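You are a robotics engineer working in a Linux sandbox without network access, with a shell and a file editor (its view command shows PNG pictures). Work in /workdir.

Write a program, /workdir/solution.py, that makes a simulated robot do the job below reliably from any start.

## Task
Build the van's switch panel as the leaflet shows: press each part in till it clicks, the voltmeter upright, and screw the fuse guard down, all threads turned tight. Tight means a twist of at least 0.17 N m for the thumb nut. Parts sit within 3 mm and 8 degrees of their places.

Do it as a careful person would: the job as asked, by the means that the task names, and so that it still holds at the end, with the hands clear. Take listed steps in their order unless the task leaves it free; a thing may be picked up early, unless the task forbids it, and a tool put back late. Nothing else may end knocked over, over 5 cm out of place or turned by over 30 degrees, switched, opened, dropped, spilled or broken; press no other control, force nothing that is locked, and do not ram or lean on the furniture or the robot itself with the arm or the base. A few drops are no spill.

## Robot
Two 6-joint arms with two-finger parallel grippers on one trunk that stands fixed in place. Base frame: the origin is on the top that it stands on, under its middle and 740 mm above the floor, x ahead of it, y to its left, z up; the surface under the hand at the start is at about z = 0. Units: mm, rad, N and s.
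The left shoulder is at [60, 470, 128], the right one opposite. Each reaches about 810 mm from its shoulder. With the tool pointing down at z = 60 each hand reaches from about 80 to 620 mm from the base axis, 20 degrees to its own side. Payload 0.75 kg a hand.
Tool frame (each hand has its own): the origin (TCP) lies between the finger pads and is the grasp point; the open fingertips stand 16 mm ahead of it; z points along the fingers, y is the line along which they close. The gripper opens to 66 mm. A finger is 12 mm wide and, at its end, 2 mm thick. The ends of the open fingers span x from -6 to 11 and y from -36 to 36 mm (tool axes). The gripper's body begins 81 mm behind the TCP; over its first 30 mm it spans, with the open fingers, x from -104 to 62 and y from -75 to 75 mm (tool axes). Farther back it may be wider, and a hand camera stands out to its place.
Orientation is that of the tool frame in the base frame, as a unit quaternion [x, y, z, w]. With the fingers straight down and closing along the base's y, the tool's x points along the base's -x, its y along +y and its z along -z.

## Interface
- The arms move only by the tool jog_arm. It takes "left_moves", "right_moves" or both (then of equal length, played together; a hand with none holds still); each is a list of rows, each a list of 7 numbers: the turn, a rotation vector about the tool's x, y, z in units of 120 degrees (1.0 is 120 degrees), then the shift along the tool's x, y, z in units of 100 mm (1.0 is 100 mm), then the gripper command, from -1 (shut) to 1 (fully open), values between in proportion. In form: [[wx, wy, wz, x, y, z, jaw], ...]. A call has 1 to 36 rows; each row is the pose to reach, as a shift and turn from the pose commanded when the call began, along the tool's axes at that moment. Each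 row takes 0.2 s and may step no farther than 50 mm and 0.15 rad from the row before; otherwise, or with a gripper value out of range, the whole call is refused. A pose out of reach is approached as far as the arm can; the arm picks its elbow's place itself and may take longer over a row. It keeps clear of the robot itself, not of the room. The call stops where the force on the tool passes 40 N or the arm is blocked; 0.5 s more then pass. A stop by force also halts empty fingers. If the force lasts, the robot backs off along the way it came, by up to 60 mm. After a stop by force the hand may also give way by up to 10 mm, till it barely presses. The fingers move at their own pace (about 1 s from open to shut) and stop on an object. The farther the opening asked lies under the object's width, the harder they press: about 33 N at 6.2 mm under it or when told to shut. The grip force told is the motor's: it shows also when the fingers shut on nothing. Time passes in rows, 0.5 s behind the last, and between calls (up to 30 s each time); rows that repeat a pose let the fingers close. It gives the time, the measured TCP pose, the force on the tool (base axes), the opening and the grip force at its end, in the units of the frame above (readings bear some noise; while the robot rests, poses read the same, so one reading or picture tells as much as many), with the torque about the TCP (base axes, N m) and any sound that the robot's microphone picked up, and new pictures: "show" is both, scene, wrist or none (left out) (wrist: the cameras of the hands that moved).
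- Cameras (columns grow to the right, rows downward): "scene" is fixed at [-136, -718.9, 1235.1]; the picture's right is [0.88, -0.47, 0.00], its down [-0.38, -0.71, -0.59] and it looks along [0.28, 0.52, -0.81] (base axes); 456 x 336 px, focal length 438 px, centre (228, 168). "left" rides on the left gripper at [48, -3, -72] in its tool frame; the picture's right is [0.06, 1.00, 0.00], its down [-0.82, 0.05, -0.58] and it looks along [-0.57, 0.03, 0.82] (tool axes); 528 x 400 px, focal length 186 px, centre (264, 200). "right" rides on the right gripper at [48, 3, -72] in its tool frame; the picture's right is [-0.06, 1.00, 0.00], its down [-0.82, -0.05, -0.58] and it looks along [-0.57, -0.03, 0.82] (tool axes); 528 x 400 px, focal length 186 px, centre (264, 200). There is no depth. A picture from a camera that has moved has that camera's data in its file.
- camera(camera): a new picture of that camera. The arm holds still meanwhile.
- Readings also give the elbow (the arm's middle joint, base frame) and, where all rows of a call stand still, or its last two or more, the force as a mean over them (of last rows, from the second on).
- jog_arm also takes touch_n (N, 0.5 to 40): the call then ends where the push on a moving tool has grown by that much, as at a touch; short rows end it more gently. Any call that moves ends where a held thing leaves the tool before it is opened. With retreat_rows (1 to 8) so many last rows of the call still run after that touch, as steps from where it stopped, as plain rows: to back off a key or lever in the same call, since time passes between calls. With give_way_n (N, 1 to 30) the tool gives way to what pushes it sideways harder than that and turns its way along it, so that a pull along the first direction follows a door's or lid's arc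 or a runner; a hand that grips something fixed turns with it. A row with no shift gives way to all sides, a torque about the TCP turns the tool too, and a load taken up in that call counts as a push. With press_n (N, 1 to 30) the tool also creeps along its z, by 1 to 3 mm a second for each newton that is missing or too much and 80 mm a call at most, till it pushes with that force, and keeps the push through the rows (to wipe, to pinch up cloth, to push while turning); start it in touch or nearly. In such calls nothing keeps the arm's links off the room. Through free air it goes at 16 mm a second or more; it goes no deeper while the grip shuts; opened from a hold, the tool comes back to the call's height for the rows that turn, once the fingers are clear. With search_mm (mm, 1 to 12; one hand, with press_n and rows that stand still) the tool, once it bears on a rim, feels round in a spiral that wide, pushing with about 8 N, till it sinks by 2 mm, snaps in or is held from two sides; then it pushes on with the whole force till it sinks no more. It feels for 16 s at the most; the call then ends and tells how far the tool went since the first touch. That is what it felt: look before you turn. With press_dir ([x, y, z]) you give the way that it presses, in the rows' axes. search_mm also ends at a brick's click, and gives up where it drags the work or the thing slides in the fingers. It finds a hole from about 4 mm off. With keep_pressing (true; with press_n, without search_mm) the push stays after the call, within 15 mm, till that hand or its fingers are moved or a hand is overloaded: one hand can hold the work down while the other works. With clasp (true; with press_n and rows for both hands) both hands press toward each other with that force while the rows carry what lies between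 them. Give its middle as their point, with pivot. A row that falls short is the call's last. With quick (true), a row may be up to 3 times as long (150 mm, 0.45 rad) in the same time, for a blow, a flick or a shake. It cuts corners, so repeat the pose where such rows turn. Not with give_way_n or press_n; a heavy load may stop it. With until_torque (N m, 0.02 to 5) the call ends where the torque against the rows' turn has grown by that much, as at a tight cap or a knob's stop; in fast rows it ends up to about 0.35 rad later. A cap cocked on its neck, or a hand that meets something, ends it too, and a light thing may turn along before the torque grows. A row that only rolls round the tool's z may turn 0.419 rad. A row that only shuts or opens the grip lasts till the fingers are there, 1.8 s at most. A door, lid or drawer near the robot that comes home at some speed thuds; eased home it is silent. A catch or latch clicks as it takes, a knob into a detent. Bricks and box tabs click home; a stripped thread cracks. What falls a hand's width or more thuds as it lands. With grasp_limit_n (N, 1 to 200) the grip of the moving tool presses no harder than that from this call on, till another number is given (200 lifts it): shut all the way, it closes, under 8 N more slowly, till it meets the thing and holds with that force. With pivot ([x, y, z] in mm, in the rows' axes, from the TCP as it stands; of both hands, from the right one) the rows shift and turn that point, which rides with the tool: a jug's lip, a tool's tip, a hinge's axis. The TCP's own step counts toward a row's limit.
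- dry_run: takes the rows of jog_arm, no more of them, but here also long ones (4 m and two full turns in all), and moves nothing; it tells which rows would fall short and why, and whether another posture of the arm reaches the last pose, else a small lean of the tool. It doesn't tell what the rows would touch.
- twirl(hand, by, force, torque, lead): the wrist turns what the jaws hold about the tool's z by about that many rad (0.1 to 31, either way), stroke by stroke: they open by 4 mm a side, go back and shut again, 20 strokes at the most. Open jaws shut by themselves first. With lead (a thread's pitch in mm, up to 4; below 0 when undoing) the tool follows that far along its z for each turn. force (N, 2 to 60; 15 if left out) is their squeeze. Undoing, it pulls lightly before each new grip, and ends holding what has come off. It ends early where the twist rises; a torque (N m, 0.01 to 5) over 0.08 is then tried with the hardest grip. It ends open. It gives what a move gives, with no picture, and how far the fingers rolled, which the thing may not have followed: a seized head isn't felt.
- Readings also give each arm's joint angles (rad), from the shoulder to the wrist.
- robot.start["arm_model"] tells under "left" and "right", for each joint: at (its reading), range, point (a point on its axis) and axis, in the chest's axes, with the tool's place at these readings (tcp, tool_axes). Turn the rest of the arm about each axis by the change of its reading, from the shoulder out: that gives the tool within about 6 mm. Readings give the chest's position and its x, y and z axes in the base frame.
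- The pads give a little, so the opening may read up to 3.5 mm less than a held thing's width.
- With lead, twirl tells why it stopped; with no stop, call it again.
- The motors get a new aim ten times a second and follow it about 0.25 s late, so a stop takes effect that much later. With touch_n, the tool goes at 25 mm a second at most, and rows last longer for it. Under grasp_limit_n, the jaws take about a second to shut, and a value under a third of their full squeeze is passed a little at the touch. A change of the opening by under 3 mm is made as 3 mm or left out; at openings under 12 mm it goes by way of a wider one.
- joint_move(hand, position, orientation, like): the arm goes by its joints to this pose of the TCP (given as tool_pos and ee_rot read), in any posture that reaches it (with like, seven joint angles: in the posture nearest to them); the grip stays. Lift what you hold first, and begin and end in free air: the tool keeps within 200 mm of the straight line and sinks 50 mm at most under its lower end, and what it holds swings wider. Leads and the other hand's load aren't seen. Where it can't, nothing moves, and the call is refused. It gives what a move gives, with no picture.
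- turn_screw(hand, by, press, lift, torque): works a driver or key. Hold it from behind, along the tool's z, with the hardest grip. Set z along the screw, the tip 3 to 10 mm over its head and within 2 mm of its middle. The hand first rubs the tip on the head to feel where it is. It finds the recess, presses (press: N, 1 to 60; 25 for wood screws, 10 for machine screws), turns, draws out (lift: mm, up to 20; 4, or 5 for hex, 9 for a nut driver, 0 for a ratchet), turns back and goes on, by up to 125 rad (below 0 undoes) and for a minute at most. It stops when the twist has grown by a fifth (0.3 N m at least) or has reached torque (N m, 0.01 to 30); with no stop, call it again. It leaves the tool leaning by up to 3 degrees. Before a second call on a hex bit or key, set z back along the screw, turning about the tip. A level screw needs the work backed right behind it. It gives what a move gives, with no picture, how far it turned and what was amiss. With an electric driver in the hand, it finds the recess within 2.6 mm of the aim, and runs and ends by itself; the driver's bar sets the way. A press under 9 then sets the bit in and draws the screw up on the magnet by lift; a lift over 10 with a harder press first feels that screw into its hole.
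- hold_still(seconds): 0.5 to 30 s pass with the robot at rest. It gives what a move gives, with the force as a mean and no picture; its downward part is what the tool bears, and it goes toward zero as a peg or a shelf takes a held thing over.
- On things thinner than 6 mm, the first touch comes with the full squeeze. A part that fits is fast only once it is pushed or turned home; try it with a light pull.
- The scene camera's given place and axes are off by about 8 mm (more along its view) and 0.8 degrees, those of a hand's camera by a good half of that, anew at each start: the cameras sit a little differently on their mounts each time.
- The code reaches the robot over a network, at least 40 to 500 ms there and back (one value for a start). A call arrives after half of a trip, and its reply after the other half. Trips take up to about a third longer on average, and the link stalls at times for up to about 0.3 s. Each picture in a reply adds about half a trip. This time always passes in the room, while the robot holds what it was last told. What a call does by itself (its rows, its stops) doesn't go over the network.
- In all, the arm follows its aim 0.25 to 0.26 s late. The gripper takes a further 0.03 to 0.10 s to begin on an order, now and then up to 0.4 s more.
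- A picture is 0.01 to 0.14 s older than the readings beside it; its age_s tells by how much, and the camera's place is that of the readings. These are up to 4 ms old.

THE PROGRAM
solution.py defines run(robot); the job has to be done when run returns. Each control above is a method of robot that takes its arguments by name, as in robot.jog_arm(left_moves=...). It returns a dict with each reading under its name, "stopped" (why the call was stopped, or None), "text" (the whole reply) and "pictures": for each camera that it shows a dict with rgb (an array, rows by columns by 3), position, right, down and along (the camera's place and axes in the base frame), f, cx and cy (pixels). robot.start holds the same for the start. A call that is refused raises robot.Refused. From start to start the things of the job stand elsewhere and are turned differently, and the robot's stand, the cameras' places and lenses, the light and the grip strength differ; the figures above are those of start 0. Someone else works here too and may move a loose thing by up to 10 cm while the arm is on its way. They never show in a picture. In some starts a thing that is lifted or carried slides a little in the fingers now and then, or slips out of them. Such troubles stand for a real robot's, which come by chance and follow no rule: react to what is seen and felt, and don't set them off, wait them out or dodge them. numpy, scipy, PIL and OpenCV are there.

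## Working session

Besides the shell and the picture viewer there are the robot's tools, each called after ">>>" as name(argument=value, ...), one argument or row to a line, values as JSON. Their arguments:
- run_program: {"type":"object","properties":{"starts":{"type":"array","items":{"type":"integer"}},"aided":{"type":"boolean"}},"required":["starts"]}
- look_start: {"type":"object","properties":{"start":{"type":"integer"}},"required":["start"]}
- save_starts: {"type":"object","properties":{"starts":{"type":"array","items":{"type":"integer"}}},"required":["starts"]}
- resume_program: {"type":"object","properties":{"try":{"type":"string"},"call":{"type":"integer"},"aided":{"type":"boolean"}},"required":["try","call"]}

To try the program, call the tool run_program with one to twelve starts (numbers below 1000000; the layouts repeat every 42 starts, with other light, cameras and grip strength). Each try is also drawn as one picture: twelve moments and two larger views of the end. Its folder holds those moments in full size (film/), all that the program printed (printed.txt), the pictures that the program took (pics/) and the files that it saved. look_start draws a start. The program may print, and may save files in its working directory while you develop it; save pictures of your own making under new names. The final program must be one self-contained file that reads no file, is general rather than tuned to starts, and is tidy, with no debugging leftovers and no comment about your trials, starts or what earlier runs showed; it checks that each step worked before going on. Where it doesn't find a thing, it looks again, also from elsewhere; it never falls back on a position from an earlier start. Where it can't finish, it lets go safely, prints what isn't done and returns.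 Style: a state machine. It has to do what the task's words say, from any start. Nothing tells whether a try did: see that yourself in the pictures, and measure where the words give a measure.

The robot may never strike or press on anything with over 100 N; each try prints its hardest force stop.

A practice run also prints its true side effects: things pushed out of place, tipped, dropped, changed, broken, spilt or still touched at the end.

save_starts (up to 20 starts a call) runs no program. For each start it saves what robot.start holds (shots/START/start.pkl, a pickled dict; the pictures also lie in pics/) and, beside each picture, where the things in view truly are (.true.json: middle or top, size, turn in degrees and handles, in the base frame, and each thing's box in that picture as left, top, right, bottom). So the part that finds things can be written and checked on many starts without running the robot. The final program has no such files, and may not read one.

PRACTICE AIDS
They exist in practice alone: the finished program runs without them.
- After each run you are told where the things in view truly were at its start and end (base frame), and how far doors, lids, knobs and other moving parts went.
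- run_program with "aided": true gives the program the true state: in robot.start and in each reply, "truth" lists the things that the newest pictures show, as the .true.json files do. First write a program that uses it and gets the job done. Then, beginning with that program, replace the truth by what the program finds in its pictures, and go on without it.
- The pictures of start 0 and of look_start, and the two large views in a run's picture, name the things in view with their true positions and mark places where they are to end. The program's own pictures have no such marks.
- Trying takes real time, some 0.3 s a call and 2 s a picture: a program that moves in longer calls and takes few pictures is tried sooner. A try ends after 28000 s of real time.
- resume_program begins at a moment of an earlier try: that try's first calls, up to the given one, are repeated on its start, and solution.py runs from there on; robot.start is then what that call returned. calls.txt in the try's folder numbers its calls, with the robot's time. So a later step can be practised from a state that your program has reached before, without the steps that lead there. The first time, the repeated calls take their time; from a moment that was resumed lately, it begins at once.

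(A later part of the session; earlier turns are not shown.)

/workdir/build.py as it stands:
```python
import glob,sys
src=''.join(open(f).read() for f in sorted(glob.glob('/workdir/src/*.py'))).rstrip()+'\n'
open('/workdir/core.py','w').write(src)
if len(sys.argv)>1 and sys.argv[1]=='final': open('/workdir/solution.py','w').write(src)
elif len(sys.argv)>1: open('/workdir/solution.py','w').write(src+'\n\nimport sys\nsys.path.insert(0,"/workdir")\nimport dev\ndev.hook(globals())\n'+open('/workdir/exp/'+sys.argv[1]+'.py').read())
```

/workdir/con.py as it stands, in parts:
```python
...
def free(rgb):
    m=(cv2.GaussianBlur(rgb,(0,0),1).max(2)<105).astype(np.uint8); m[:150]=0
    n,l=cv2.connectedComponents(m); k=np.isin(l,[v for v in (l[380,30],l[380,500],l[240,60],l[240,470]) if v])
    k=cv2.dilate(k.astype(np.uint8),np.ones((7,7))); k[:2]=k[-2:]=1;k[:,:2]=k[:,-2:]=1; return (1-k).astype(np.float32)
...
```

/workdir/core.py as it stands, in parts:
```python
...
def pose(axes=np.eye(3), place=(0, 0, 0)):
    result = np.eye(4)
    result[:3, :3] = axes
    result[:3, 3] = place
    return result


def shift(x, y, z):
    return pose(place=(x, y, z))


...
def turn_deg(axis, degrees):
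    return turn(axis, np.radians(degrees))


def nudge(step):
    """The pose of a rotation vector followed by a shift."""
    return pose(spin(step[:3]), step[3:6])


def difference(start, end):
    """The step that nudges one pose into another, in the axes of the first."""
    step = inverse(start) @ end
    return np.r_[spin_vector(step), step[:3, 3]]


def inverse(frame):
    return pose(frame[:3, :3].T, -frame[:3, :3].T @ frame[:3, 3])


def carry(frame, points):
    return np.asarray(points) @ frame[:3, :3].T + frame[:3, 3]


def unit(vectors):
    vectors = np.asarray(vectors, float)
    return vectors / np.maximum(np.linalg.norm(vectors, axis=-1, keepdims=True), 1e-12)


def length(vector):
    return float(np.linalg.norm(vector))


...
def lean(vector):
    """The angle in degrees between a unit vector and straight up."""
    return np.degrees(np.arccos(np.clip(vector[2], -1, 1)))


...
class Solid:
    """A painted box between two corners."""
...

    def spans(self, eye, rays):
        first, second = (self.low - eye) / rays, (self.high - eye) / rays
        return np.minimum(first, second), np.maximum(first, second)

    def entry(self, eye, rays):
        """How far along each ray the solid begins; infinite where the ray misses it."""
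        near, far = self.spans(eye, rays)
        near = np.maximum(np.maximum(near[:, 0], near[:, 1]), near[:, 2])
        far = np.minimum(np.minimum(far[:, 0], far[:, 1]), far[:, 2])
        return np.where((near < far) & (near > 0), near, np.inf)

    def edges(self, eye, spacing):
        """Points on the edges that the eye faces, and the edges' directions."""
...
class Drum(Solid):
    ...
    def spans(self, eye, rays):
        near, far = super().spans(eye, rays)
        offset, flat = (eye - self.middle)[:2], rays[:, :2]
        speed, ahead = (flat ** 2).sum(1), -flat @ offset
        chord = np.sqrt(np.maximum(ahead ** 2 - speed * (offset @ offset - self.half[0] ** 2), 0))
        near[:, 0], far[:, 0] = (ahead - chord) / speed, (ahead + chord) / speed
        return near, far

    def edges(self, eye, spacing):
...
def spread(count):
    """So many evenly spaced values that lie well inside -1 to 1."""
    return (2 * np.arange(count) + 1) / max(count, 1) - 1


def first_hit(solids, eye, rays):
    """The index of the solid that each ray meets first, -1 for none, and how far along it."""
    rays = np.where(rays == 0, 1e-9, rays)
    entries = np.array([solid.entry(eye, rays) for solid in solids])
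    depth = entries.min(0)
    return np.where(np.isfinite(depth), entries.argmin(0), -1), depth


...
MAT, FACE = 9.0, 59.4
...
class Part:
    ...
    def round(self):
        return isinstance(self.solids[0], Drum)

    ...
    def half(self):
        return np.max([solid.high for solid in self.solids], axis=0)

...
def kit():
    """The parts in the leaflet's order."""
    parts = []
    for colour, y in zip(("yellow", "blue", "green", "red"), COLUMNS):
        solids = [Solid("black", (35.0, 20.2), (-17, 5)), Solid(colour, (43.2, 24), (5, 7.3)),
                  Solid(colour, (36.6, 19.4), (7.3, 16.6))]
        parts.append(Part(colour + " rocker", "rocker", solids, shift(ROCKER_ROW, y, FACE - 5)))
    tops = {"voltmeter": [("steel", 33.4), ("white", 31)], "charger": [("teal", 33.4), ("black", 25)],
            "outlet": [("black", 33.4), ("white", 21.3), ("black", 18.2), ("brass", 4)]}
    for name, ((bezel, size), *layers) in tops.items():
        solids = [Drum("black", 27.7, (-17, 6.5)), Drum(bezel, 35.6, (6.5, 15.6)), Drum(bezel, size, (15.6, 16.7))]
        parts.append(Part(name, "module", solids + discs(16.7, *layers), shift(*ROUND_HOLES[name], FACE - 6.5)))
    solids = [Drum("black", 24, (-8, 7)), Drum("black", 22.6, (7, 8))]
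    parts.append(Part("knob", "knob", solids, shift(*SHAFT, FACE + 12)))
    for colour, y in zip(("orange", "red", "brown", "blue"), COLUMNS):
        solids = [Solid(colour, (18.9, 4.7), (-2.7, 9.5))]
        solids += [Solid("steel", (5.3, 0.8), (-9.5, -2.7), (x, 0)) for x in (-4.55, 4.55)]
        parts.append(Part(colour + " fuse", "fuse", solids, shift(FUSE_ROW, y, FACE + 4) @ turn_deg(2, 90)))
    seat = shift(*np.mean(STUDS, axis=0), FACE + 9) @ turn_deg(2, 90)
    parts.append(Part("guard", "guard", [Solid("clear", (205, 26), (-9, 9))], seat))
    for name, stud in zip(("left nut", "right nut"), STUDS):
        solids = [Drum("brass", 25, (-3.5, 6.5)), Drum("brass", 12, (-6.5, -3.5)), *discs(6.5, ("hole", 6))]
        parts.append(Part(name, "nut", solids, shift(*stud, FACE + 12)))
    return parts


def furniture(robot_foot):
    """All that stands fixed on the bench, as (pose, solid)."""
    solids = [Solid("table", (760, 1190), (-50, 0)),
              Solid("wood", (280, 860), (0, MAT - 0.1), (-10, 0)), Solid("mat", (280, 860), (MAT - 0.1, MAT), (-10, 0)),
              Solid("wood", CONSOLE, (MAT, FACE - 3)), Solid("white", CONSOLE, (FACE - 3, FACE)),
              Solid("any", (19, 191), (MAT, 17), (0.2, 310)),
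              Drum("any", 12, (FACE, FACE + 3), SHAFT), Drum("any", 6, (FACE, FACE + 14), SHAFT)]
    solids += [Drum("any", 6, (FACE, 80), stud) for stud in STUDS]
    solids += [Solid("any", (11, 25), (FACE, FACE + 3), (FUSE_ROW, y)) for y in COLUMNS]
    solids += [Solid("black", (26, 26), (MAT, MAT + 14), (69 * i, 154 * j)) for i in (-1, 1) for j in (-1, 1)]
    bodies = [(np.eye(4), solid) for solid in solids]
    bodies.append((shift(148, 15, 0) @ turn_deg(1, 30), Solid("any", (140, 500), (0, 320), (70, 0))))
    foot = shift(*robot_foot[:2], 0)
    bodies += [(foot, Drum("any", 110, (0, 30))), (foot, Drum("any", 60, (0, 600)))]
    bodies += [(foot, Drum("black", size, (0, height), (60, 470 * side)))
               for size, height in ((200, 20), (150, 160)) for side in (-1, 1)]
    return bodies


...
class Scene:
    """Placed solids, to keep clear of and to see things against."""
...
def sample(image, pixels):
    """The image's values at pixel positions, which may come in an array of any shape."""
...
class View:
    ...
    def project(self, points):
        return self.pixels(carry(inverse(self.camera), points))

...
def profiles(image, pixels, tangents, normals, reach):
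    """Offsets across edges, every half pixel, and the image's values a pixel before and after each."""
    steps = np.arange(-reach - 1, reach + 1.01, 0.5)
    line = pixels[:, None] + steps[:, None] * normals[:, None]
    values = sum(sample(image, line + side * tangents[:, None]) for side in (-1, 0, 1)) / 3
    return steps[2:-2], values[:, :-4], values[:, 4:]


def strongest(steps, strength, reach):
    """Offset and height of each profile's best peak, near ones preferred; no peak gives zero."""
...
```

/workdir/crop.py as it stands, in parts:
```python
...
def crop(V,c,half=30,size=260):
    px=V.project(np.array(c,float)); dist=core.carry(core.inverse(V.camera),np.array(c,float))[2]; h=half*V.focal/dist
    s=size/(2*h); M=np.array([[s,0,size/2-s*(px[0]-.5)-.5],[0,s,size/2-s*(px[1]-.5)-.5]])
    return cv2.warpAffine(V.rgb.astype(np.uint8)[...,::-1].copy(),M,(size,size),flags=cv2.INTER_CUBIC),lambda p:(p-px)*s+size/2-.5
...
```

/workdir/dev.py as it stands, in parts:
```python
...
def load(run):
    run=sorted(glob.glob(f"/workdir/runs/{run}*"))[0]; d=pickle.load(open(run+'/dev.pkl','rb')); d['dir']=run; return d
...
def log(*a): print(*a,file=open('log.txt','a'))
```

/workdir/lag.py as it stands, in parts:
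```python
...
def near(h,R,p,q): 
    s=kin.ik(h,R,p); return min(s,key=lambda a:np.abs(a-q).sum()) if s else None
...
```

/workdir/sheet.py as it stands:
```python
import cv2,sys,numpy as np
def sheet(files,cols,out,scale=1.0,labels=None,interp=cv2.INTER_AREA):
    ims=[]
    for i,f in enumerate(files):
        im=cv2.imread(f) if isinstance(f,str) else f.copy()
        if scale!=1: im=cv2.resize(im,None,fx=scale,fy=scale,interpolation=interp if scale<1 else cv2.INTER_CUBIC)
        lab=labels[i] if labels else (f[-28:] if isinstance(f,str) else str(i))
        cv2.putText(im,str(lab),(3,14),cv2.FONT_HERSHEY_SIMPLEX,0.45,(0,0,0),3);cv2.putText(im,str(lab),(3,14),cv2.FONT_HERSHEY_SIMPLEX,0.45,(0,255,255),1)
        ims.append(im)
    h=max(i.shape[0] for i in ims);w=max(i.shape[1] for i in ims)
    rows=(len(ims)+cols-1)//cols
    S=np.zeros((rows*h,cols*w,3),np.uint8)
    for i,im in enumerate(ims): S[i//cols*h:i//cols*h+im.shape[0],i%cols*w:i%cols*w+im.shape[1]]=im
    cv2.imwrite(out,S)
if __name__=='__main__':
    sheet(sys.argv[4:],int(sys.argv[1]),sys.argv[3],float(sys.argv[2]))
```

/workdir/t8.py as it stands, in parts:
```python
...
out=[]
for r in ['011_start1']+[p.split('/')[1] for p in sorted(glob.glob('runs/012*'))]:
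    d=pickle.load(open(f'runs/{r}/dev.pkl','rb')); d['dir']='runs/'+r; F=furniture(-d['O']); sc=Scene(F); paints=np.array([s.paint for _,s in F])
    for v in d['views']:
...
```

View /workdir/view/a.png

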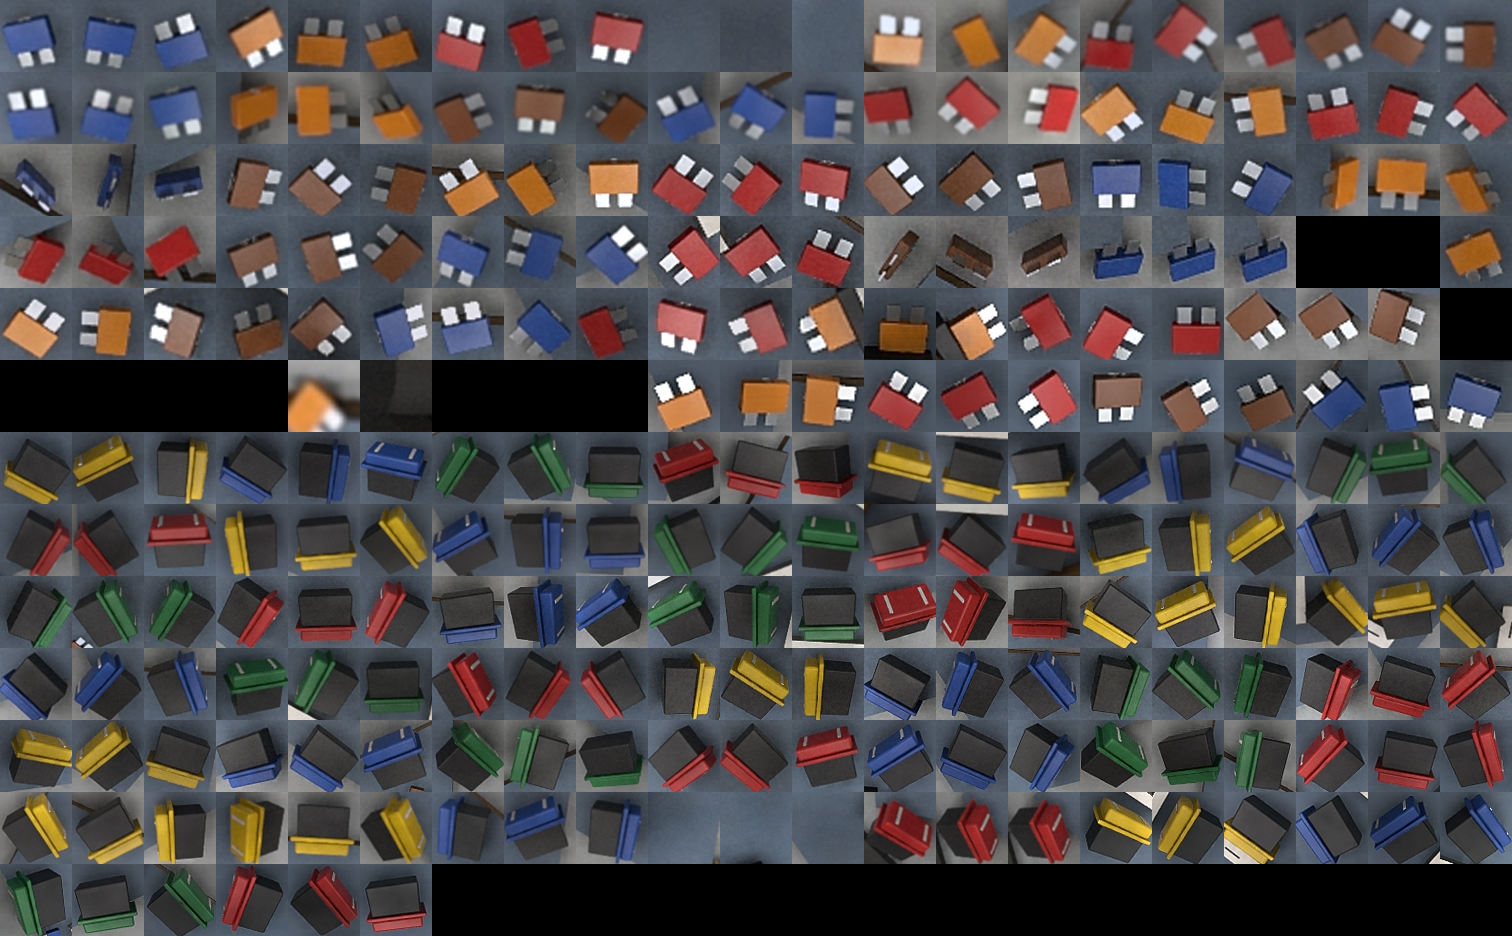

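View /workdir/view/b.png

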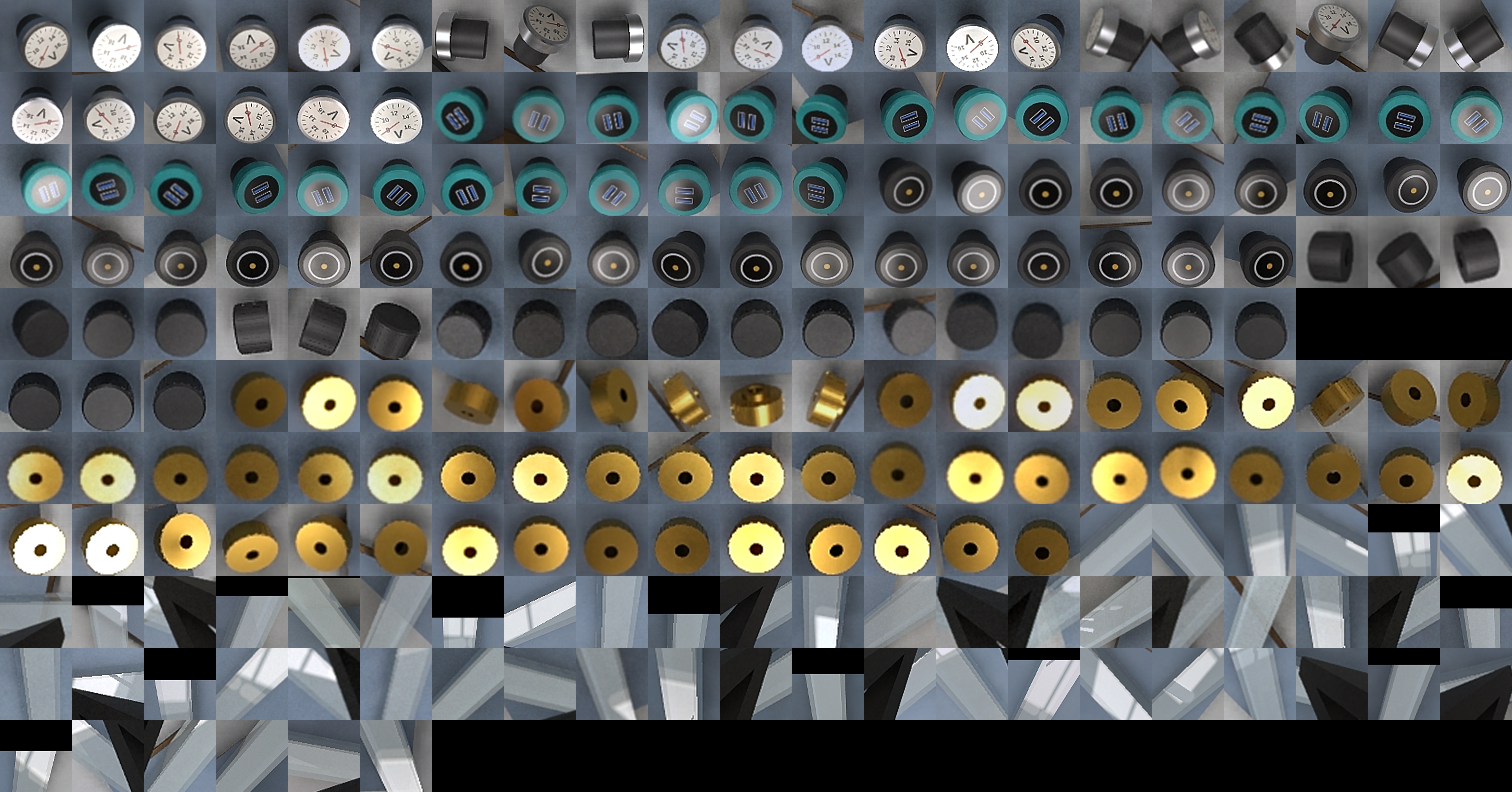

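```bash
cd /workdir && python3 - <<'E'
import pickle,cv2,numpy as np
np.set_printoptions(linewidth=200)
out=pickle.load(open('/tmp/crops.pkl','rb'))
def px(n): return np.vstack([o[3][8:-8,8:-8].reshape(-1,3)[:,::-1] for o in out if o[0]==n]).astype(np.float32)
def hsv(c): h=cv2.cvtColor(c[None]/255,cv2.COLOR_RGB2HSV)[0]; return h[:,0],h[:,1],c.max(1),c.max(1)-c.min(1)
def km(name,c,k=7):
    c=c[np.random.permutation(len(c))[:20000]]; _,l,m=cv2.kmeans(c,k,None,(3,30,.1),3,cv2.KMEANS_PP_CENTERS); o=np.argsort(m.sum(1)); print(name,' '.join(f"{tuple(int(v) for v in m[i])}:{100*(l==i).mean():.0f}" for i in o).replace(', ',','))
c=px('rocker module'); h,s,v,ch=hsv(c)
km('yellow',c[(h>35)&(h<65)&(s>.4)&(ch>30)]); km('green',c[(h>100)&(h<165)&(s>.3)&(ch>20)]); km('red',c[((h>340)|(h<12))&(s>.35)&(ch>30)]); km('blue',c[(h>216)&(h<245)&(s>.42)&(ch>35)]); km('black',c[(ch<9)&(v<110)])
c=px('blade fuse'); h,s,v,ch=hsv(c)
km('orange',c[(h>25)&(h<45)&(s>.35)&(ch>60)]); km('brown',c[(h>10)&(h<26)&(s>.25)&(ch>25)&(ch<85)]); km('red',c[((h>340)|(h<10))&(s>.3)&(ch>40)]); km('blue',c[(h>217)&(h<245)&(ch>50)]); km('mat',c[(h>195)&(h<216)&(ch>12)&(ch<40)])
c=px('charging module'); h,s,v,ch=hsv(c); km('teal',c[(h>160)&(h<190)&(ch>25)])
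c=px('thumb nut'); h,s,v,ch=hsv(c); km('brass',c[(h>30)&(h<70)&(ch>18)],10)
for n in('dimmer knob','outlet module','voltmeter'):
    c=px(n); h,s,v,ch=hsv(c); km(n,c[(ch<16)])
c=px('fuse guard'); km('guard',c[c.max(1)>70],10)
E
```

```text
yellow (64,49,10):8 (96,77,23):17 (124,100,30):14 (155,126,35):16 (174,143,45):20 (192,160,58):16 (213,180,70):10
green (10,38,15):6 (24,54,33):13 (34,67,43):13 (43,81,51):19 (51,92,60):19 (63,104,72):16 (76,118,84):13
red (66,12,12):8 (89,27,28):21 (118,33,32):22 (107,54,55):6 (142,45,44):17 (155,61,61):15 (172,76,76):11
blue (12,25,58):7 (25,39,75):13 (36,51,92):18 (45,63,110):19 (54,73,125):18 (67,85,138):17 (78,97,153):8
black (25,26,27):12 (39,38,38):17 (48,47,47):21 (56,55,55):24 (65,63,64):16 (76,75,75):8 (97,97,96):3
orange (109,64,23):8 (151,87,27):16 (148,97,56):7 (179,107,35):25 (187,121,64):19 (210,143,87):20 (220,162,117):5
brown (59,36,24):7 (93,59,41):25 (105,73,57):19 (123,87,70):27 (133,99,84):15 (154,118,99):6 (196,153,125):1
red (70,17,17):5 (112,36,35):11 (145,41,41):28 (129,62,64):9 (167,64,63):24 (174,84,84):21 (198,114,114):3
blue (32,48,89):3 (44,65,118):19 (59,76,123):10 (51,75,136):17 (66,85,140):21 (78,95,148):20 (92,106,153):9
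mat (34,43,52):2 (57,64,73):17 (65,74,83):33 (74,83,94):29 (83,93,106):17 (144,151,159):1 (207,215,224):2
teal (25,61,63):9 (35,83,85):17 (48,105,107):14 (54,122,124):30 (72,133,135):17 (92,150,152):9 (116,182,185):4
brass (58,45,19):11 (94,71,30):19 (116,89,40):19 (144,113,54):9 (181,142,65):9 (212,171,81):7 (248,203,93):5 (220,215,153):5 (254,245,136):8 (249,249,186):9
dimmer knob (0,0,0):13 (26,27,28):16 (45,44,45):18 (61,60,61):28 (84,83,84):16 (112,111,111):7 (154,153,153):2
outlet module (18,18,18):14 (36,36,38):25 (56,57,59):26 (84,83,83):13 (119,116,116):11 (160,158,159):8 (208,205,208):2
voltmeter (36,36,38):15 (62,64,66):21 (91,91,91):18 (122,120,119):12 (164,162,160):7 (212,208,206):17 (246,245,245):10
guard (72,80,89):9 (89,98,107):10 (106,116,128):9 (122,132,142):11 (140,148,152):16 (150,158,163):22 (162,170,175):11 (198,200,204):4 (217,219,224):6 (241,243,248):2
```

```bash
cd /workdir && python3 - <<'E'
s=open('src/b_kit.py').read()
s=s.replace('''        near = np.maximum(np.maximum(near[:, 0], near[:, 1]), near[:, 2])
        far = np.minimum(np.minimum(far[:, 0], far[:, 1]), far[:, 2])
''','''        near = np.maximum(np.maximum(near[..., 0], near[..., 1]), near[..., 2])
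        far = np.minimum(np.minimum(far[..., 0], far[..., 1]), far[..., 2])
''')
s=s.replace('''        offset, flat = (eye - self.middle)[:2], rays[:, :2]
        speed, ahead = (flat ** 2).sum(1), -flat @ offset
        chord = np.sqrt(np.maximum(ahead ** 2 - speed * (offset @ offset - self.half[0] ** 2), 0))
        near[:, 0], far[:, 0] = (ahead - chord) / speed, (ahead + chord) / speed
''','''        x, y = eye[..., 0] - self.middle[0], eye[..., 1] - self.middle[1]
        speed, ahead = rays[..., 0] ** 2 + rays[..., 1] ** 2, -rays[..., 0] * x - rays[..., 1] * y
        chord = np.sqrt(np.maximum(ahead ** 2 - speed * (x ** 2 + y ** 2 - self.half[0] ** 2), 0))
        near[..., 0], far[..., 0] = (ahead - chord) / speed, (ahead + chord) / speed
''')
s=s.replace('''    solids += [Solid("black", (26, 26)''','''    solids += [Solid("any", (72, 160), (FACE - 1, FACE + 0.1), (17, 50)), Solid("any", (50, 90), (FACE - 1, FACE + 0.1), (26, -104)),
               Solid("any", (50, 86), (FACE - 1, FACE + 0.1), (-48, -108))]
    solids += [Solid("black", (26, 26)''')
open('src/b_kit.py','w').write(s)
E
cat > src/e_find.py <<'E'
# ----------------------------------------------------------------------------------------------
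# Colours
# ----------------------------------------------------------------------------------------------

BACKDROPS = {"table": (160, 160, 160), "mat": (100, 112, 127), "white": (228, 225, 220)}
GREY = (100, 100, 100)
# Each paint is a mix of tones: a colour, the brightness range it shows in, its spread and its share.
PAINTS = {
    "table": [(GREY, 148, 172, 0, 0.7), (GREY, 90, 190, 0, 0.3)],
    "mat": [(BACKDROPS["mat"], 103, 123, 0.1, 0.7), (BACKDROPS["mat"], 60, 140, 0.2, 0.3)],
    "white": [(GREY, 195, 255, 0, 0.75), (GREY, 90, 255, 0, 0.25)],
    "black": [(GREY, 15, 95, 0, 0.9), (GREY, 15, 230, 0, 0.1)],
    "hole": [((60, 48, 25), 0, 60, 0.6, 1)],
    "steel": [(GREY, 50, 255, 0, 0.75), (GREY, 235, 255, 0, 0.25)],
    "wood": [((105, 80, 55), 35, 130, 0.3, 1)],
    "yellow": [((155, 126, 35), 40, 200, 0.18, 1)],
    "green": [((51, 92, 60), 20, 140, 0.22, 1)],
    "red": [((145, 48, 47), 30, 180, 0.22, 1)],
    "blue": [((55, 75, 130), 30, 170, 0.2, 1)],
    "orange": [((185, 116, 52), 60, 230, 0.2, 1)],
    "brown": [((120, 84, 66), 35, 190, 0.22, 1)],
    "teal": [((54, 120, 122), 40, 200, 0.22, 1)],
    "brass": [((130, 101, 42), 35, 200, 0.2, 0.75), ((250, 242, 170), 180, 255, 0.6, 0.25)],
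}
PAINT_NAMES = [*PAINTS, "any"]
EVIDENCE = 3.0


def colour_cells(rgb):
    """The cell of the likelihood table for each colour: brightness, red over green, blue over green."""
    red, green, blue = rgb[..., 0], rgb[..., 1], rgb[..., 2]
    light = np.clip((red + green + blue) / 24, 0, 31).astype(np.int32)
    first, second = (np.clip((channel - green) / 3 + 48, 0, 95).astype(np.int32) for channel in (red, blue))
    return (light * 96 + first) * 96 + second


def likelihood_table():
    """For each paint, the log likelihood of each cell, against that of an unknown surface."""
    light, first, second = np.meshgrid(np.arange(4, 256, 8), *[np.arange(-142.5, 144, 3)] * 2,
                                       indexing="ij", sparse=True)
    table = []
    for tones in PAINTS.values():
        density = 0
        for (red, green, blue), darkest, lightest, spread_, share in tones:
            angle = np.arctan2(blue - green, red - green)
            strength = np.hypot(blue - green, red - green) * (3 * light / (red + green + blue)) ** 0.75
            along = first * np.cos(angle) + second * np.sin(angle) - strength
            across = second * np.cos(angle) - first * np.sin(angle)
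            noise = 2.5 + 0.012 * light
            wide, narrow = np.hypot(noise, spread_ * strength), np.hypot(noise, 0.07 * strength)
            outside = np.maximum(np.maximum(darkest - light, light - lightest), 0) / 6
            density = density + share / (wide * narrow * (lightest - darkest + 15)) * (
                1 + ((along / wide) ** 2 + (across / narrow) ** 2 + outside ** 2) / 8) ** -5
        table.append(np.log(density.ravel() * 4e5 + np.exp(-EVIDENCE)))
    return np.array(table + [0 * table[0]], np.float32)


LIKELIHOOD = likelihood_table()


def paint_numbers(solids):
    return np.array([PAINT_NAMES.index(solid.paint if solid.paint in PAINTS else "any") for solid in solids])


class Look:
    """A view in even light, with what the known scene would show at each pixel."""

    def __init__(self, view, scene):
        self.view = view
        rows, columns = view.free.shape
        self.grid = np.stack(np.meshgrid(np.arange(1, columns, 2.0), np.arange(1, rows, 2.0)), -1)
        self.rays = view.rays(self.grid)
        self.depth = np.full(self.grid.shape[:2], 1e4, np.float32)
        self.backdrop = np.full(self.grid.shape[:2], PAINT_NAMES.index("any"))
        self.add(scene.bodies)
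        self.rgb = view.rgb * self.gain()
        self.cells = colour_cells(cv2.GaussianBlur(self.rgb, (0, 0), 0.5))

    def add(self, bodies):
        """Draws solids into the backdrop."""
        for place, solid in bodies:
            corners = carry(inverse(self.view.camera) @ place, solid.corners())
            if corners[:, 2].max() < 1:
                continue
            pixels = self.view.pixels(corners) / 2 if corners[:, 2].min() > 1 else np.array([(0, 0), (1e3, 1e3)])
            (left, top), (right, bottom) = np.clip([pixels.min(0), pixels.max(0) + 1], 0, 1e3).astype(int)
            window = np.s_[top:bottom, left:right]
            eye = carry(inverse(place), self.view.camera[:3, 3])
            _, depth = first_hit([solid], eye, self.rays[window] @ place[:3, :3])
            self.backdrop[window][depth < self.depth[window]] = paint_numbers([solid])[0]
            self.depth[window] = np.minimum(self.depth[window], depth)

    def gain(self):
        """The factor for each pixel and channel that gives the bench and the mat their own colours."""
        wanted = np.array([BACKDROPS.get(name, (0, 0, 0)) for name in PAINT_NAMES], np.float32)[self.backdrop]
        seen = sample(self.view.rgb, self.grid)
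        usable = (wanted[..., 0] > 0) & (sample(self.view.free, self.grid) > 0.99)
        ratios = np.log((wanted + 1) / (seen + 1))
        unclipped = usable & (seen.max(2) < 250)
        if unclipped.sum() < 200:
            return np.float32(1)
        light = ratios.mean(2)
        cast = np.median((ratios - light[..., None])[unclipped], axis=0)
        usable &= abs(ratios - light[..., None] - cast).max(2) < 0.07
        field_ = np.full(light.shape, np.median(light[unclipped]), np.float32)
        for width, tolerance in ((30, 0.5), (14, 0.25), (8, 0.15)):
            weight = (usable & (abs(light - field_) < tolerance)).astype(np.float32)
            field_ += cv2.GaussianBlur((light - field_) * weight, (0, 0), width) / (
                cv2.GaussianBlur(weight, (0, 0), width) + 0.02)
        return np.exp(cv2.resize(field_, self.view.free.shape[::-1])[..., None] + cast).astype(np.float32)

    def at(self, image, pixels, scale=1):
        column, row = np.moveaxis((pixels / scale).astype(int), -1, 0)
        return image[row.clip(0, image.shape[0] - 1), column.clip(0, image.shape[1] - 1)]

    def evidence(self, paints, pixels):
        """From -1 to 1: how much better than the backdrop each of some paints explains each pixel."""
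        cells = self.at(self.cells, pixels)
        backdrop = np.max([LIKELIHOOD[self.at(self.backdrop, pixels + offset, 2), cells]
                           for offset in ((-1, -1), (1, 1), (-1, 1), (1, -1))], axis=0)
        return np.array([np.clip((LIKELIHOOD[paint, cells] - backdrop) / EVIDENCE, -1, 1) for paint in paints])

    def open_to(self, points, slack=4.0):
        """Whether neither the hand nor the scene hides points."""
        seen = carry(inverse(self.view.camera), points)
        pixels = self.view.pixels(seen)
        return ((self.at(self.view.free, pixels) > 0.5) & (seen[..., 2] > 20)
                & (self.at(self.depth, pixels, 2) > seen[..., 2] - slack))


# ----------------------------------------------------------------------------------------------
# Finding a part's pose
# ----------------------------------------------------------------------------------------------

class Match:
    """Scores poses of a part near a spot by how well its paints cover what some looks show there."""

    def __init__(self, part, spot, looks, rays_across=19):
        self.part, self.radius = part, length(part.half[1:] if part.round else part.half)
        self.eyes, self.rays, self.values = [], [], []
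        disc = np.stack(np.meshgrid(*[spread(rays_across)] * 2), -1).reshape(-1, 2)
        disc = disc[np.hypot(*disc.T) < 1] * (self.radius + 5)
        self.cell = (2 * (self.radius + 5) / rays_across) ** 2
        for look in looks:
            eye = look.view.camera[:3, 3]
            ahead = unit(spot - eye)
            right = unit(np.cross(look.view.camera[:3, 1], ahead))
            points = spot + disc @ [right, np.cross(ahead, right)]
            points = points[look.open_to(points, self.radius + 5)]
            values = look.evidence(paint_numbers(part.solids), look.view.project(points))
            self.eyes.append(eye)
            self.rays.append(points - eye)
            self.values.append(np.vstack([values, 0 * values[:1]]))

    def covered(self, places):
        """For each look, the solid that each ray meets in each pose."""
        for eye, rays in zip(self.eyes, self.rays):
            eyes = np.matmul((eye - places[:, None, :3, 3]), places[:, :3, :3])
            yield first_hit(self.part.solids, eyes.astype(np.float32), np.matmul(rays, places[:, :3, :3]).astype(np.float32))[0]

    def scores(self, places):
        return sum(values[hits, np.arange(values.shape[1])].sum(1)
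                   for values, hits in zip(self.values, self.covered(places)))

    def middle(self, guess):
        """The point that lies behind the middle of the part's paints in all looks."""
        normal, right = 0.02 * np.eye(3), 0.02 * guess
        for eye, rays, values in zip(self.eyes, self.rays, self.values):
            weights = np.maximum(values.max(0) - 0.3, 0)
            if weights.sum() > 1:
                ray = unit(weights @ rays)
                across = np.eye(3) - np.outer(ray, ray)
                normal, right = normal + across, right + across @ eye
        return np.linalg.solve(normal, right)

    def quality(self, place):
        """From -1 to 1: how well the paints fit inside the outline, less what is left over around it."""
        inside, left_over, count = 0.0, 0.0, 1e-6
        for values, (hits,) in zip(self.values, self.covered(place[None])):
            inside += values[hits, np.arange(len(hits))].sum()
            left_over += np.maximum(values.max(0) - 0.5, 0)[hits < 0].sum()
            count += (hits >= 0).sum()
        return (inside - left_over) / max(count, 0.6 * self.part.half[0] * self.part.half[1] * 4 / self.cell)

    def search(self, places, spreads, keep=10, brood=24):
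        """Improves the best of some poses by ever smaller random steps; gives them best first."""
        chance = np.random.default_rng(0)
        places = places[np.argsort(-self.scores(places))[:keep]]
        for spread_ in spreads:
            steps = chance.normal(size=(brood, 6)) * spread_
            steps[0] = 0
            tried = places[:, None] @ np.array([nudge(step) for step in steps])
            scores = self.scores(tried.reshape(-1, 4, 4)).reshape(len(places), brood)
            order = np.argsort(-scores.max(1))[:max(3, 2 * len(places) // 3)]
            places = tried[order, scores.argmax(1)[order]]
        return places


def orientations(round_):
    """Turns that come near any way in which a part may lie."""
    turns = []
    for tilt in range(0, 181, 30):
        for yaw in np.linspace(0, 360, max(1, round(14 * np.sin(np.radians(tilt)))), endpoint=False):
            turns += [turn_deg(2, yaw) @ turn_deg(0, tilt) @ turn_deg(2, spin_)
                      for spin_ in ((0,) if round_ else range(0, 180, 30))]
    return np.array(turns)


ORIENTATIONS = {round_: orientations(round_) for round_ in (False, True)}


def edge_finds(look, part, place, reach):
    """Points on a part's paint edges, the pixels at which the look shows them, and the normals there."""
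    view, to_part = look.view, inverse(place) @ look.view.camera
    to_camera, eye = inverse(to_part), to_part[:3, 3]
    points, along = (np.vstack(column) for column in zip(*(solid.edges(eye, 1.5) for solid in part.solids)))
    pixels, tangents, normals = view.across(carry(to_camera, points), along @ to_part[:3, :3])
    _, depth = first_hit(part.solids, eye, points - eye)
    good = ((1 - depth) * length(eye) < 0.5) & look.open_to(carry(place, points))
    sides = []
    for side in (-1, 1):
        hits, _ = first_hit(part.solids, eye, view.rays(pixels + 0.3 * side * normals) @ place[:3, :3])
        backdrop = look.at(look.backdrop, pixels + 1.5 * side * normals, 2)
        sides.append(np.where(hits < 0, backdrop, paint_numbers(part.solids)[hits])[:, None])
        good &= look.at(view.free, pixels + (1 + reach / 2) * side * normals) > 0.5
    steps, before, after = profiles(look.rgb, pixels, tangents, normals, reach)
    leads = [np.tanh((LIKELIHOOD[sides[0], cells] - LIKELIHOOD[sides[1], cells]) / EVIDENCE)
             for cells in (colour_cells(before), colour_cells(after))]
    change = np.linalg.norm(np.sqrt(after.clip(0)) - np.sqrt(before.clip(0)), axis=-1)
    offsets, strength = strongest(steps, change * np.clip(0.25 + leads[0] - leads[1], 0, 1.25), reach)
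    good &= (sides[0] != sides[1])[:, 0] & (strength > 0.6)
    return points[good], (pixels + offsets[:, None] * normals)[good], normals[good]


def refine(part, place, looks, reaches=(4, 3, 2, 2, 1.5), expected=None, spreads=(0.3, 0.3, 0.3, 8, 8, 8)):
    """Moves a pose until the part's edges lie on those in the looks; gives it and the edges' misfit.

    Each look may be off by a fraction of a pixel. The spreads tell how far the pose may be from
    the expected one.
    """
    expected = place if expected is None else expected
    slips, misfit = np.zeros((len(looks), 2)), 1.0
    trust = 1 / np.r_[spreads, np.full(slips.size, 0.4)] ** 2
    for reach in reaches:
        finds = [edge_finds(look, part, place, reach) for look in looks]
        for _ in range(3):
            rows, errors = [], []
            for i, (look, (points, pixels, normals)) in enumerate(zip(looks, finds)):
                to_camera = inverse(look.view.camera) @ place
                seen = carry(to_camera, points)
                slopes = look.view.slopes(seen, normals) @ to_camera[:3, :3]
                rows.append(np.c_[np.cross(points, slopes), slopes, np.kron(np.eye(len(looks))[i], normals)])
                errors.append(((pixels - look.view.pixels(seen) - slips[i]) * normals).sum(1))
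            rows, errors = np.vstack(rows), np.concatenate(errors)
            weights = 1 / (1 + (2.5 * errors / reach) ** 2) ** 2
            pull = trust * np.r_[difference(place, expected), -slips.ravel()]
            step = np.linalg.solve(rows.T @ (rows * weights[:, None]) + np.diag(trust), rows.T @ (weights * errors) + pull)
            place, slips = place @ nudge(step), slips + step[6:].reshape(-1, 2)
            misfit = float(np.mean(np.minimum(abs(errors), 1))) if len(errors) > 10 else 1.0
    return place, misfit


def fit_near(part, spot, looks):
    """The pose near a spot that fits the looks best, and its quality."""
    for _ in range(2):
        spot = Match(part, spot, looks).middle(spot)
    match = Match(part, spot, looks)
    size = match.radius / 10
    places = match.search(shift(*spot) @ ORIENTATIONS[part.round],
                          [np.r_[[0.16] * 3, [size] * 3] * scale for scale in (1, 0.8, 0.6, 0.4)])
    fine = Match(part, places[0, :3, 3], looks, 40)
    found = [refine(part, place, looks)[0] for place in places]
    place = found[fine.scores(np.array(found)).argmax()]
    return place, fine.quality(place)


E
python3 - <<'E'
s=open('/workdir/src/b_kit.py').read()
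s=s.replace('''    def spans(self, eye, rays):
        first,''','''    def corners(self):
        return np.array(list(itertools.product(*zip(self.low, self.high))))

    def spans(self, eye, rays):
        first,''')
open('/workdir/src/b_kit.py','w').write(s)
E
python3 build.py; cat > ds.py <<'E'
import dev,pickle,glob,numpy as np,cv2,itertools
from core import *
RUNS=['011_start1']+[p.split('/')[1] for p in sorted(glob.glob('runs/012*'))]
NAMES={'rocker module':'rocker','blade fuse':'fuse','voltmeter':'voltmeter','charging module':'charger','outlet module':'outlet','dimmer knob':'knob','thumb nut':'left nut','fuse guard':'guard'}
def load(r):
    d=pickle.load(open(f'runs/{r}/dev.pkl','rb')); d['dir']='runs/'+r; d['scene']=Scene(furniture(-d['O'])); return d
def groups(d):
    for k,g in itertools.groupby([v for v in d['views'] if not isinstance(v['tag'],str)],key=lambda v:(v['tag'][0],tuple(v['tag'][1]))):
        g=list(g)
        if k[0] not in NAMES: continue
        now=[t for t in g[-1]['truth'] if t['name']==k[0] and length(np.array(t['centre'])-d['O']-k[1])<2]
        if now: yield NAMES[k[0]],np.array(k[1],float),now[0],[v['id'] for v in g]
def draw(part,P,look,half=None,size=120):
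    from crop import crop
    import copy
    V=copy.copy(look.view); V.rgb=look.rgb.clip(0,255); im,f=crop(V,P[:3,3],half or 1.15*length(part.half[1:] if part.round else part.half),size); im=(255*(im/255.)**.7).astype(np.uint8)
    eye=(inverse(P)@V.camera)[:3,3]; pts=np.vstack([s.edges(eye,1.5)[0] for s in part.solids]); pts=pts[(1-first_hit(part.solids,eye,pts-eye)[1])*length(eye)<.5]
    for p in f(V.project(carry(P,pts))): cv2.circle(im,tuple(np.round(p*16).astype(int)),7,(0,255,0) if 'red' in part.name or 'orange' in part.name else (0,0,255),-1,cv2.LINE_AA,4)
    return im
E
cat > t9.py <<'E'
from ds import *
import time,sys
from sheet import sheet
K=kit(); res=[]; rng=np.random.default_rng(0)
for r in RUNS[int(sys.argv[1]):int(sys.argv[2])]:
    d=load(r)
    for name,c,t,ids in groups(d):
        if name=='guard': continue
        t0=time.time(); looks=[Look(dev.view(d,i),d['scene']) for i in ids]; t1=time.time()
        parts=[p for p in K if name in p.name]
        spot=c+rng.normal(size=3)*3
        if len(parts)>1: parts.sort(key=lambda p:-sum(np.maximum(v[[s.paint not in('black','steel') for s in p.solids].index(True)],0).sum() for v in Match(p,spot,looks).values))
        p=parts[0]; P,q=fit_near(p,spot,looks); mis=refine(p,P,looks,(1.5,))[1]
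        res.append((r,p.name,ids,P,q,mis,P[:3,3]-c,lean(P[:3,2]),t['tilt'],t['yaw'],[draw(p,P,l) for l in looks],t1-t0,time.time()-t1))
pickle.dump(res,open(f'/tmp/fit{sys.argv[1]}.pkl','wb'))
E
cat > t10.py <<'E'
from ds import *
from sheet import sheet
res=pickle.load(open('/tmp/fit0.pkl','rb'))+pickle.load(open('/tmp/fit5.pkl','rb'))
print(len(res),np.mean([r[-2:] for r in res],0))
for k in('rocker','fuse','voltmeter','charger','outlet','knob','nut'):
    R=[r for r in res if k in r[1]]; e=np.array([r[6] for r in R]); t=np.array([r[7]-r[8] for r in R]); q=np.array([r[4] for r in R])
    print(k,len(R),'med',np.median(e,0),'mad',1.5*np.median(abs(e-np.median(e,0)),0),'tilt',np.percentile(t,[10,50,90]),'q',np.percentile(q,[0,10,50]),'mis',np.median([r[5] for r in R]).round(2))
bad=[r for r in res if length(r[6])>2 or abs(r[7]-r[8])>4.5 or r[4]<.4]
for r in bad[:30]: print(r[0],r[1],r[2],r[6],round(r[7]),r[8],round(r[4],2),round(r[5],2))
if bad: sheet([im for r in bad[:28] for im in (r[10]*3)[:3]],12,'view/a.png',1,[f'{r[0][9:]} {r[1][:9]}' if i==0 else '' for r in bad[:28] for i in range(3)])
E
export OMP_NUM_THREADS=1; (python3 t9.py 0 5 & python3 t9.py 5 11; wait); python3 t10.py
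```

```text
138 [0.13 0.19]
rocker 43 med [-0.69 -0.    5.69] mad [1.12 0.68 0.7 ] tilt [-2.9  -1.59 -0.54] q [0.85 0.87 0.9 ] mis 0.33
fuse 41 med [-0.61 -0.06  5.97] mad [1.21 0.89 0.63] tilt [-90.    -0.9    1.13] q [0.   0.54 0.85] mis 0.26
voltmeter 9 med [-0.19  0.18  6.4 ] mad [1.   0.59 0.29] tilt [ 0.25  0.57 17.54] q [0.35 0.41 0.72] mis 0.36
charger 9 med [-0.21  0.16  6.62] mad [1.3  0.2  0.16] tilt [0.44 0.73 1.  ] q [0.7  0.72 0.74] mis 0.38
outlet 9 med [-0.5  -0.53 11.04] mad [0.47 0.56 0.48] tilt [169.45 170.3  172.12] q [0.63 0.67 0.72] mis 0.44
knob 9 med [-0.24  0.17  5.93] mad [0.73 0.26 0.84] tilt [-0.44  0.41  1.35] q [0.   0.68 0.89] mis 0.2
nut 18 med [0.1  0.13 5.97] mad [1.14 0.53 0.28] tilt [0.11 0.98 2.45] q [0.69 0.8  0.88] mis 0.27
011_start1 yellow rocker [28, 29, 30] [-1.45 -0.19  6.05] 83 84 0.89 0.32
011_start1 blue rocker [31, 32, 33] [-0.29 -0.45  4.95] 82 84 0.91 0.38
011_start1 green rocker [34, 35, 36] [-1.94  0.53  4.81] 82 84 0.9 0.36
011_start1 red rocker [37, 38, 39] [-1.44 -0.37  5.32] 78 82 0.89 0.4
011_start1 blue fuse [40, 41, 42] [-0.74  0.17  6.26] 90 90 0.89 0.24
011_start1 orange fuse [43, 44, 45] [-1.04 -0.51  6.  ] 90 90 0.85 0.28
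011_start1 red fuse [46, 47, 48] [-1.14  0.24  5.88] 88 90 0.89 0.27
011_start1 voltmeter [66, 67, 68] [0.48 0.13 7.4 ] 0 0 0.73 0.33
011_start1 charger [69, 70, 71] [ 0.16 -0.75  6.65] 0 0 0.72 0.43
011_start1 outlet [72, 73, 74] [ 1.39 -1.07 11.53] 169 0 0.74 0.43
011_start1 knob [75, 76, 77] [ 1.6  -0.54  4.96] 89 90 0.89 0.3
011_start1 left nut [78, 79, 80] [ 0.77 -0.44  6.04] 1 0 0.89 0.33
011_start1 left nut [81, 82, 83] [2.24 0.77 5.99] 50 49 0.86 0.24
012_start10 yellow rocker [29, 30, 31] [ 0.06 -0.96  6.64] 81 84 0.86 0.36
012_start10 blue rocker [32, 33, 34] [-1.21 -0.71  6.35] 89 90 0.86 0.4
012_start10 green rocker [35, 36, 37] [-2.92  1.57  5.33] 81 84 0.91 0.31
012_start10 red rocker [38, 39, 40] [-1.34 -1.19  6.08] 82 84 0.9 0.32
012_start10 orange fuse [41, 42, 43] [-0.82 -0.99  6.86] 87 90 0.8 0.29
012_start10 red fuse [44, 45, 46] [-2.62  0.97  5.65] 89 90 0.86 0.26
012_start10 brown fuse [47, 48, 49] [-2.12  1.04  5.79] 89 90 0.87 0.27
012_start10 blue fuse [50, 51, 52] [-0.27 -0.35  6.57] 89 90 0.86 0.32
012_start10 voltmeter [69, 70, 71] [-0.19 -0.41  6.4 ] 1 0 0.74 0.36
012_start10 charger [72, 73, 74] [-0.21  0.25  6.22] 1 0 0.7 0.38
012_start10 outlet [75, 76, 77] [-0.81 -0.25 11.04] 171 0 0.74 0.45
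012_start10 knob [78, 79, 80] [-0.25  0.1   5.93] 1 0 0.88 0.2
012_start10 left nut [81, 82, 83] [0.13 0.03 5.78] 90 90 0.85 0.34
012_start10 left nut [84, 85, 86] [0.19 0.07 6.19] 2 0 0.8 0.35
012_start11 yellow rocker [30, 31, 32] [-0.57  0.62  5.52] 82 84 0.9 0.4
012_start11 blue rocker [33, 34, 35] [-2.13 -0.66  4.96] 82 84 0.88 0.36
012_start11 green rocker [36, 37, 38] [-1.19 -0.54  5.  ] 83 84 0.9 0.29
```

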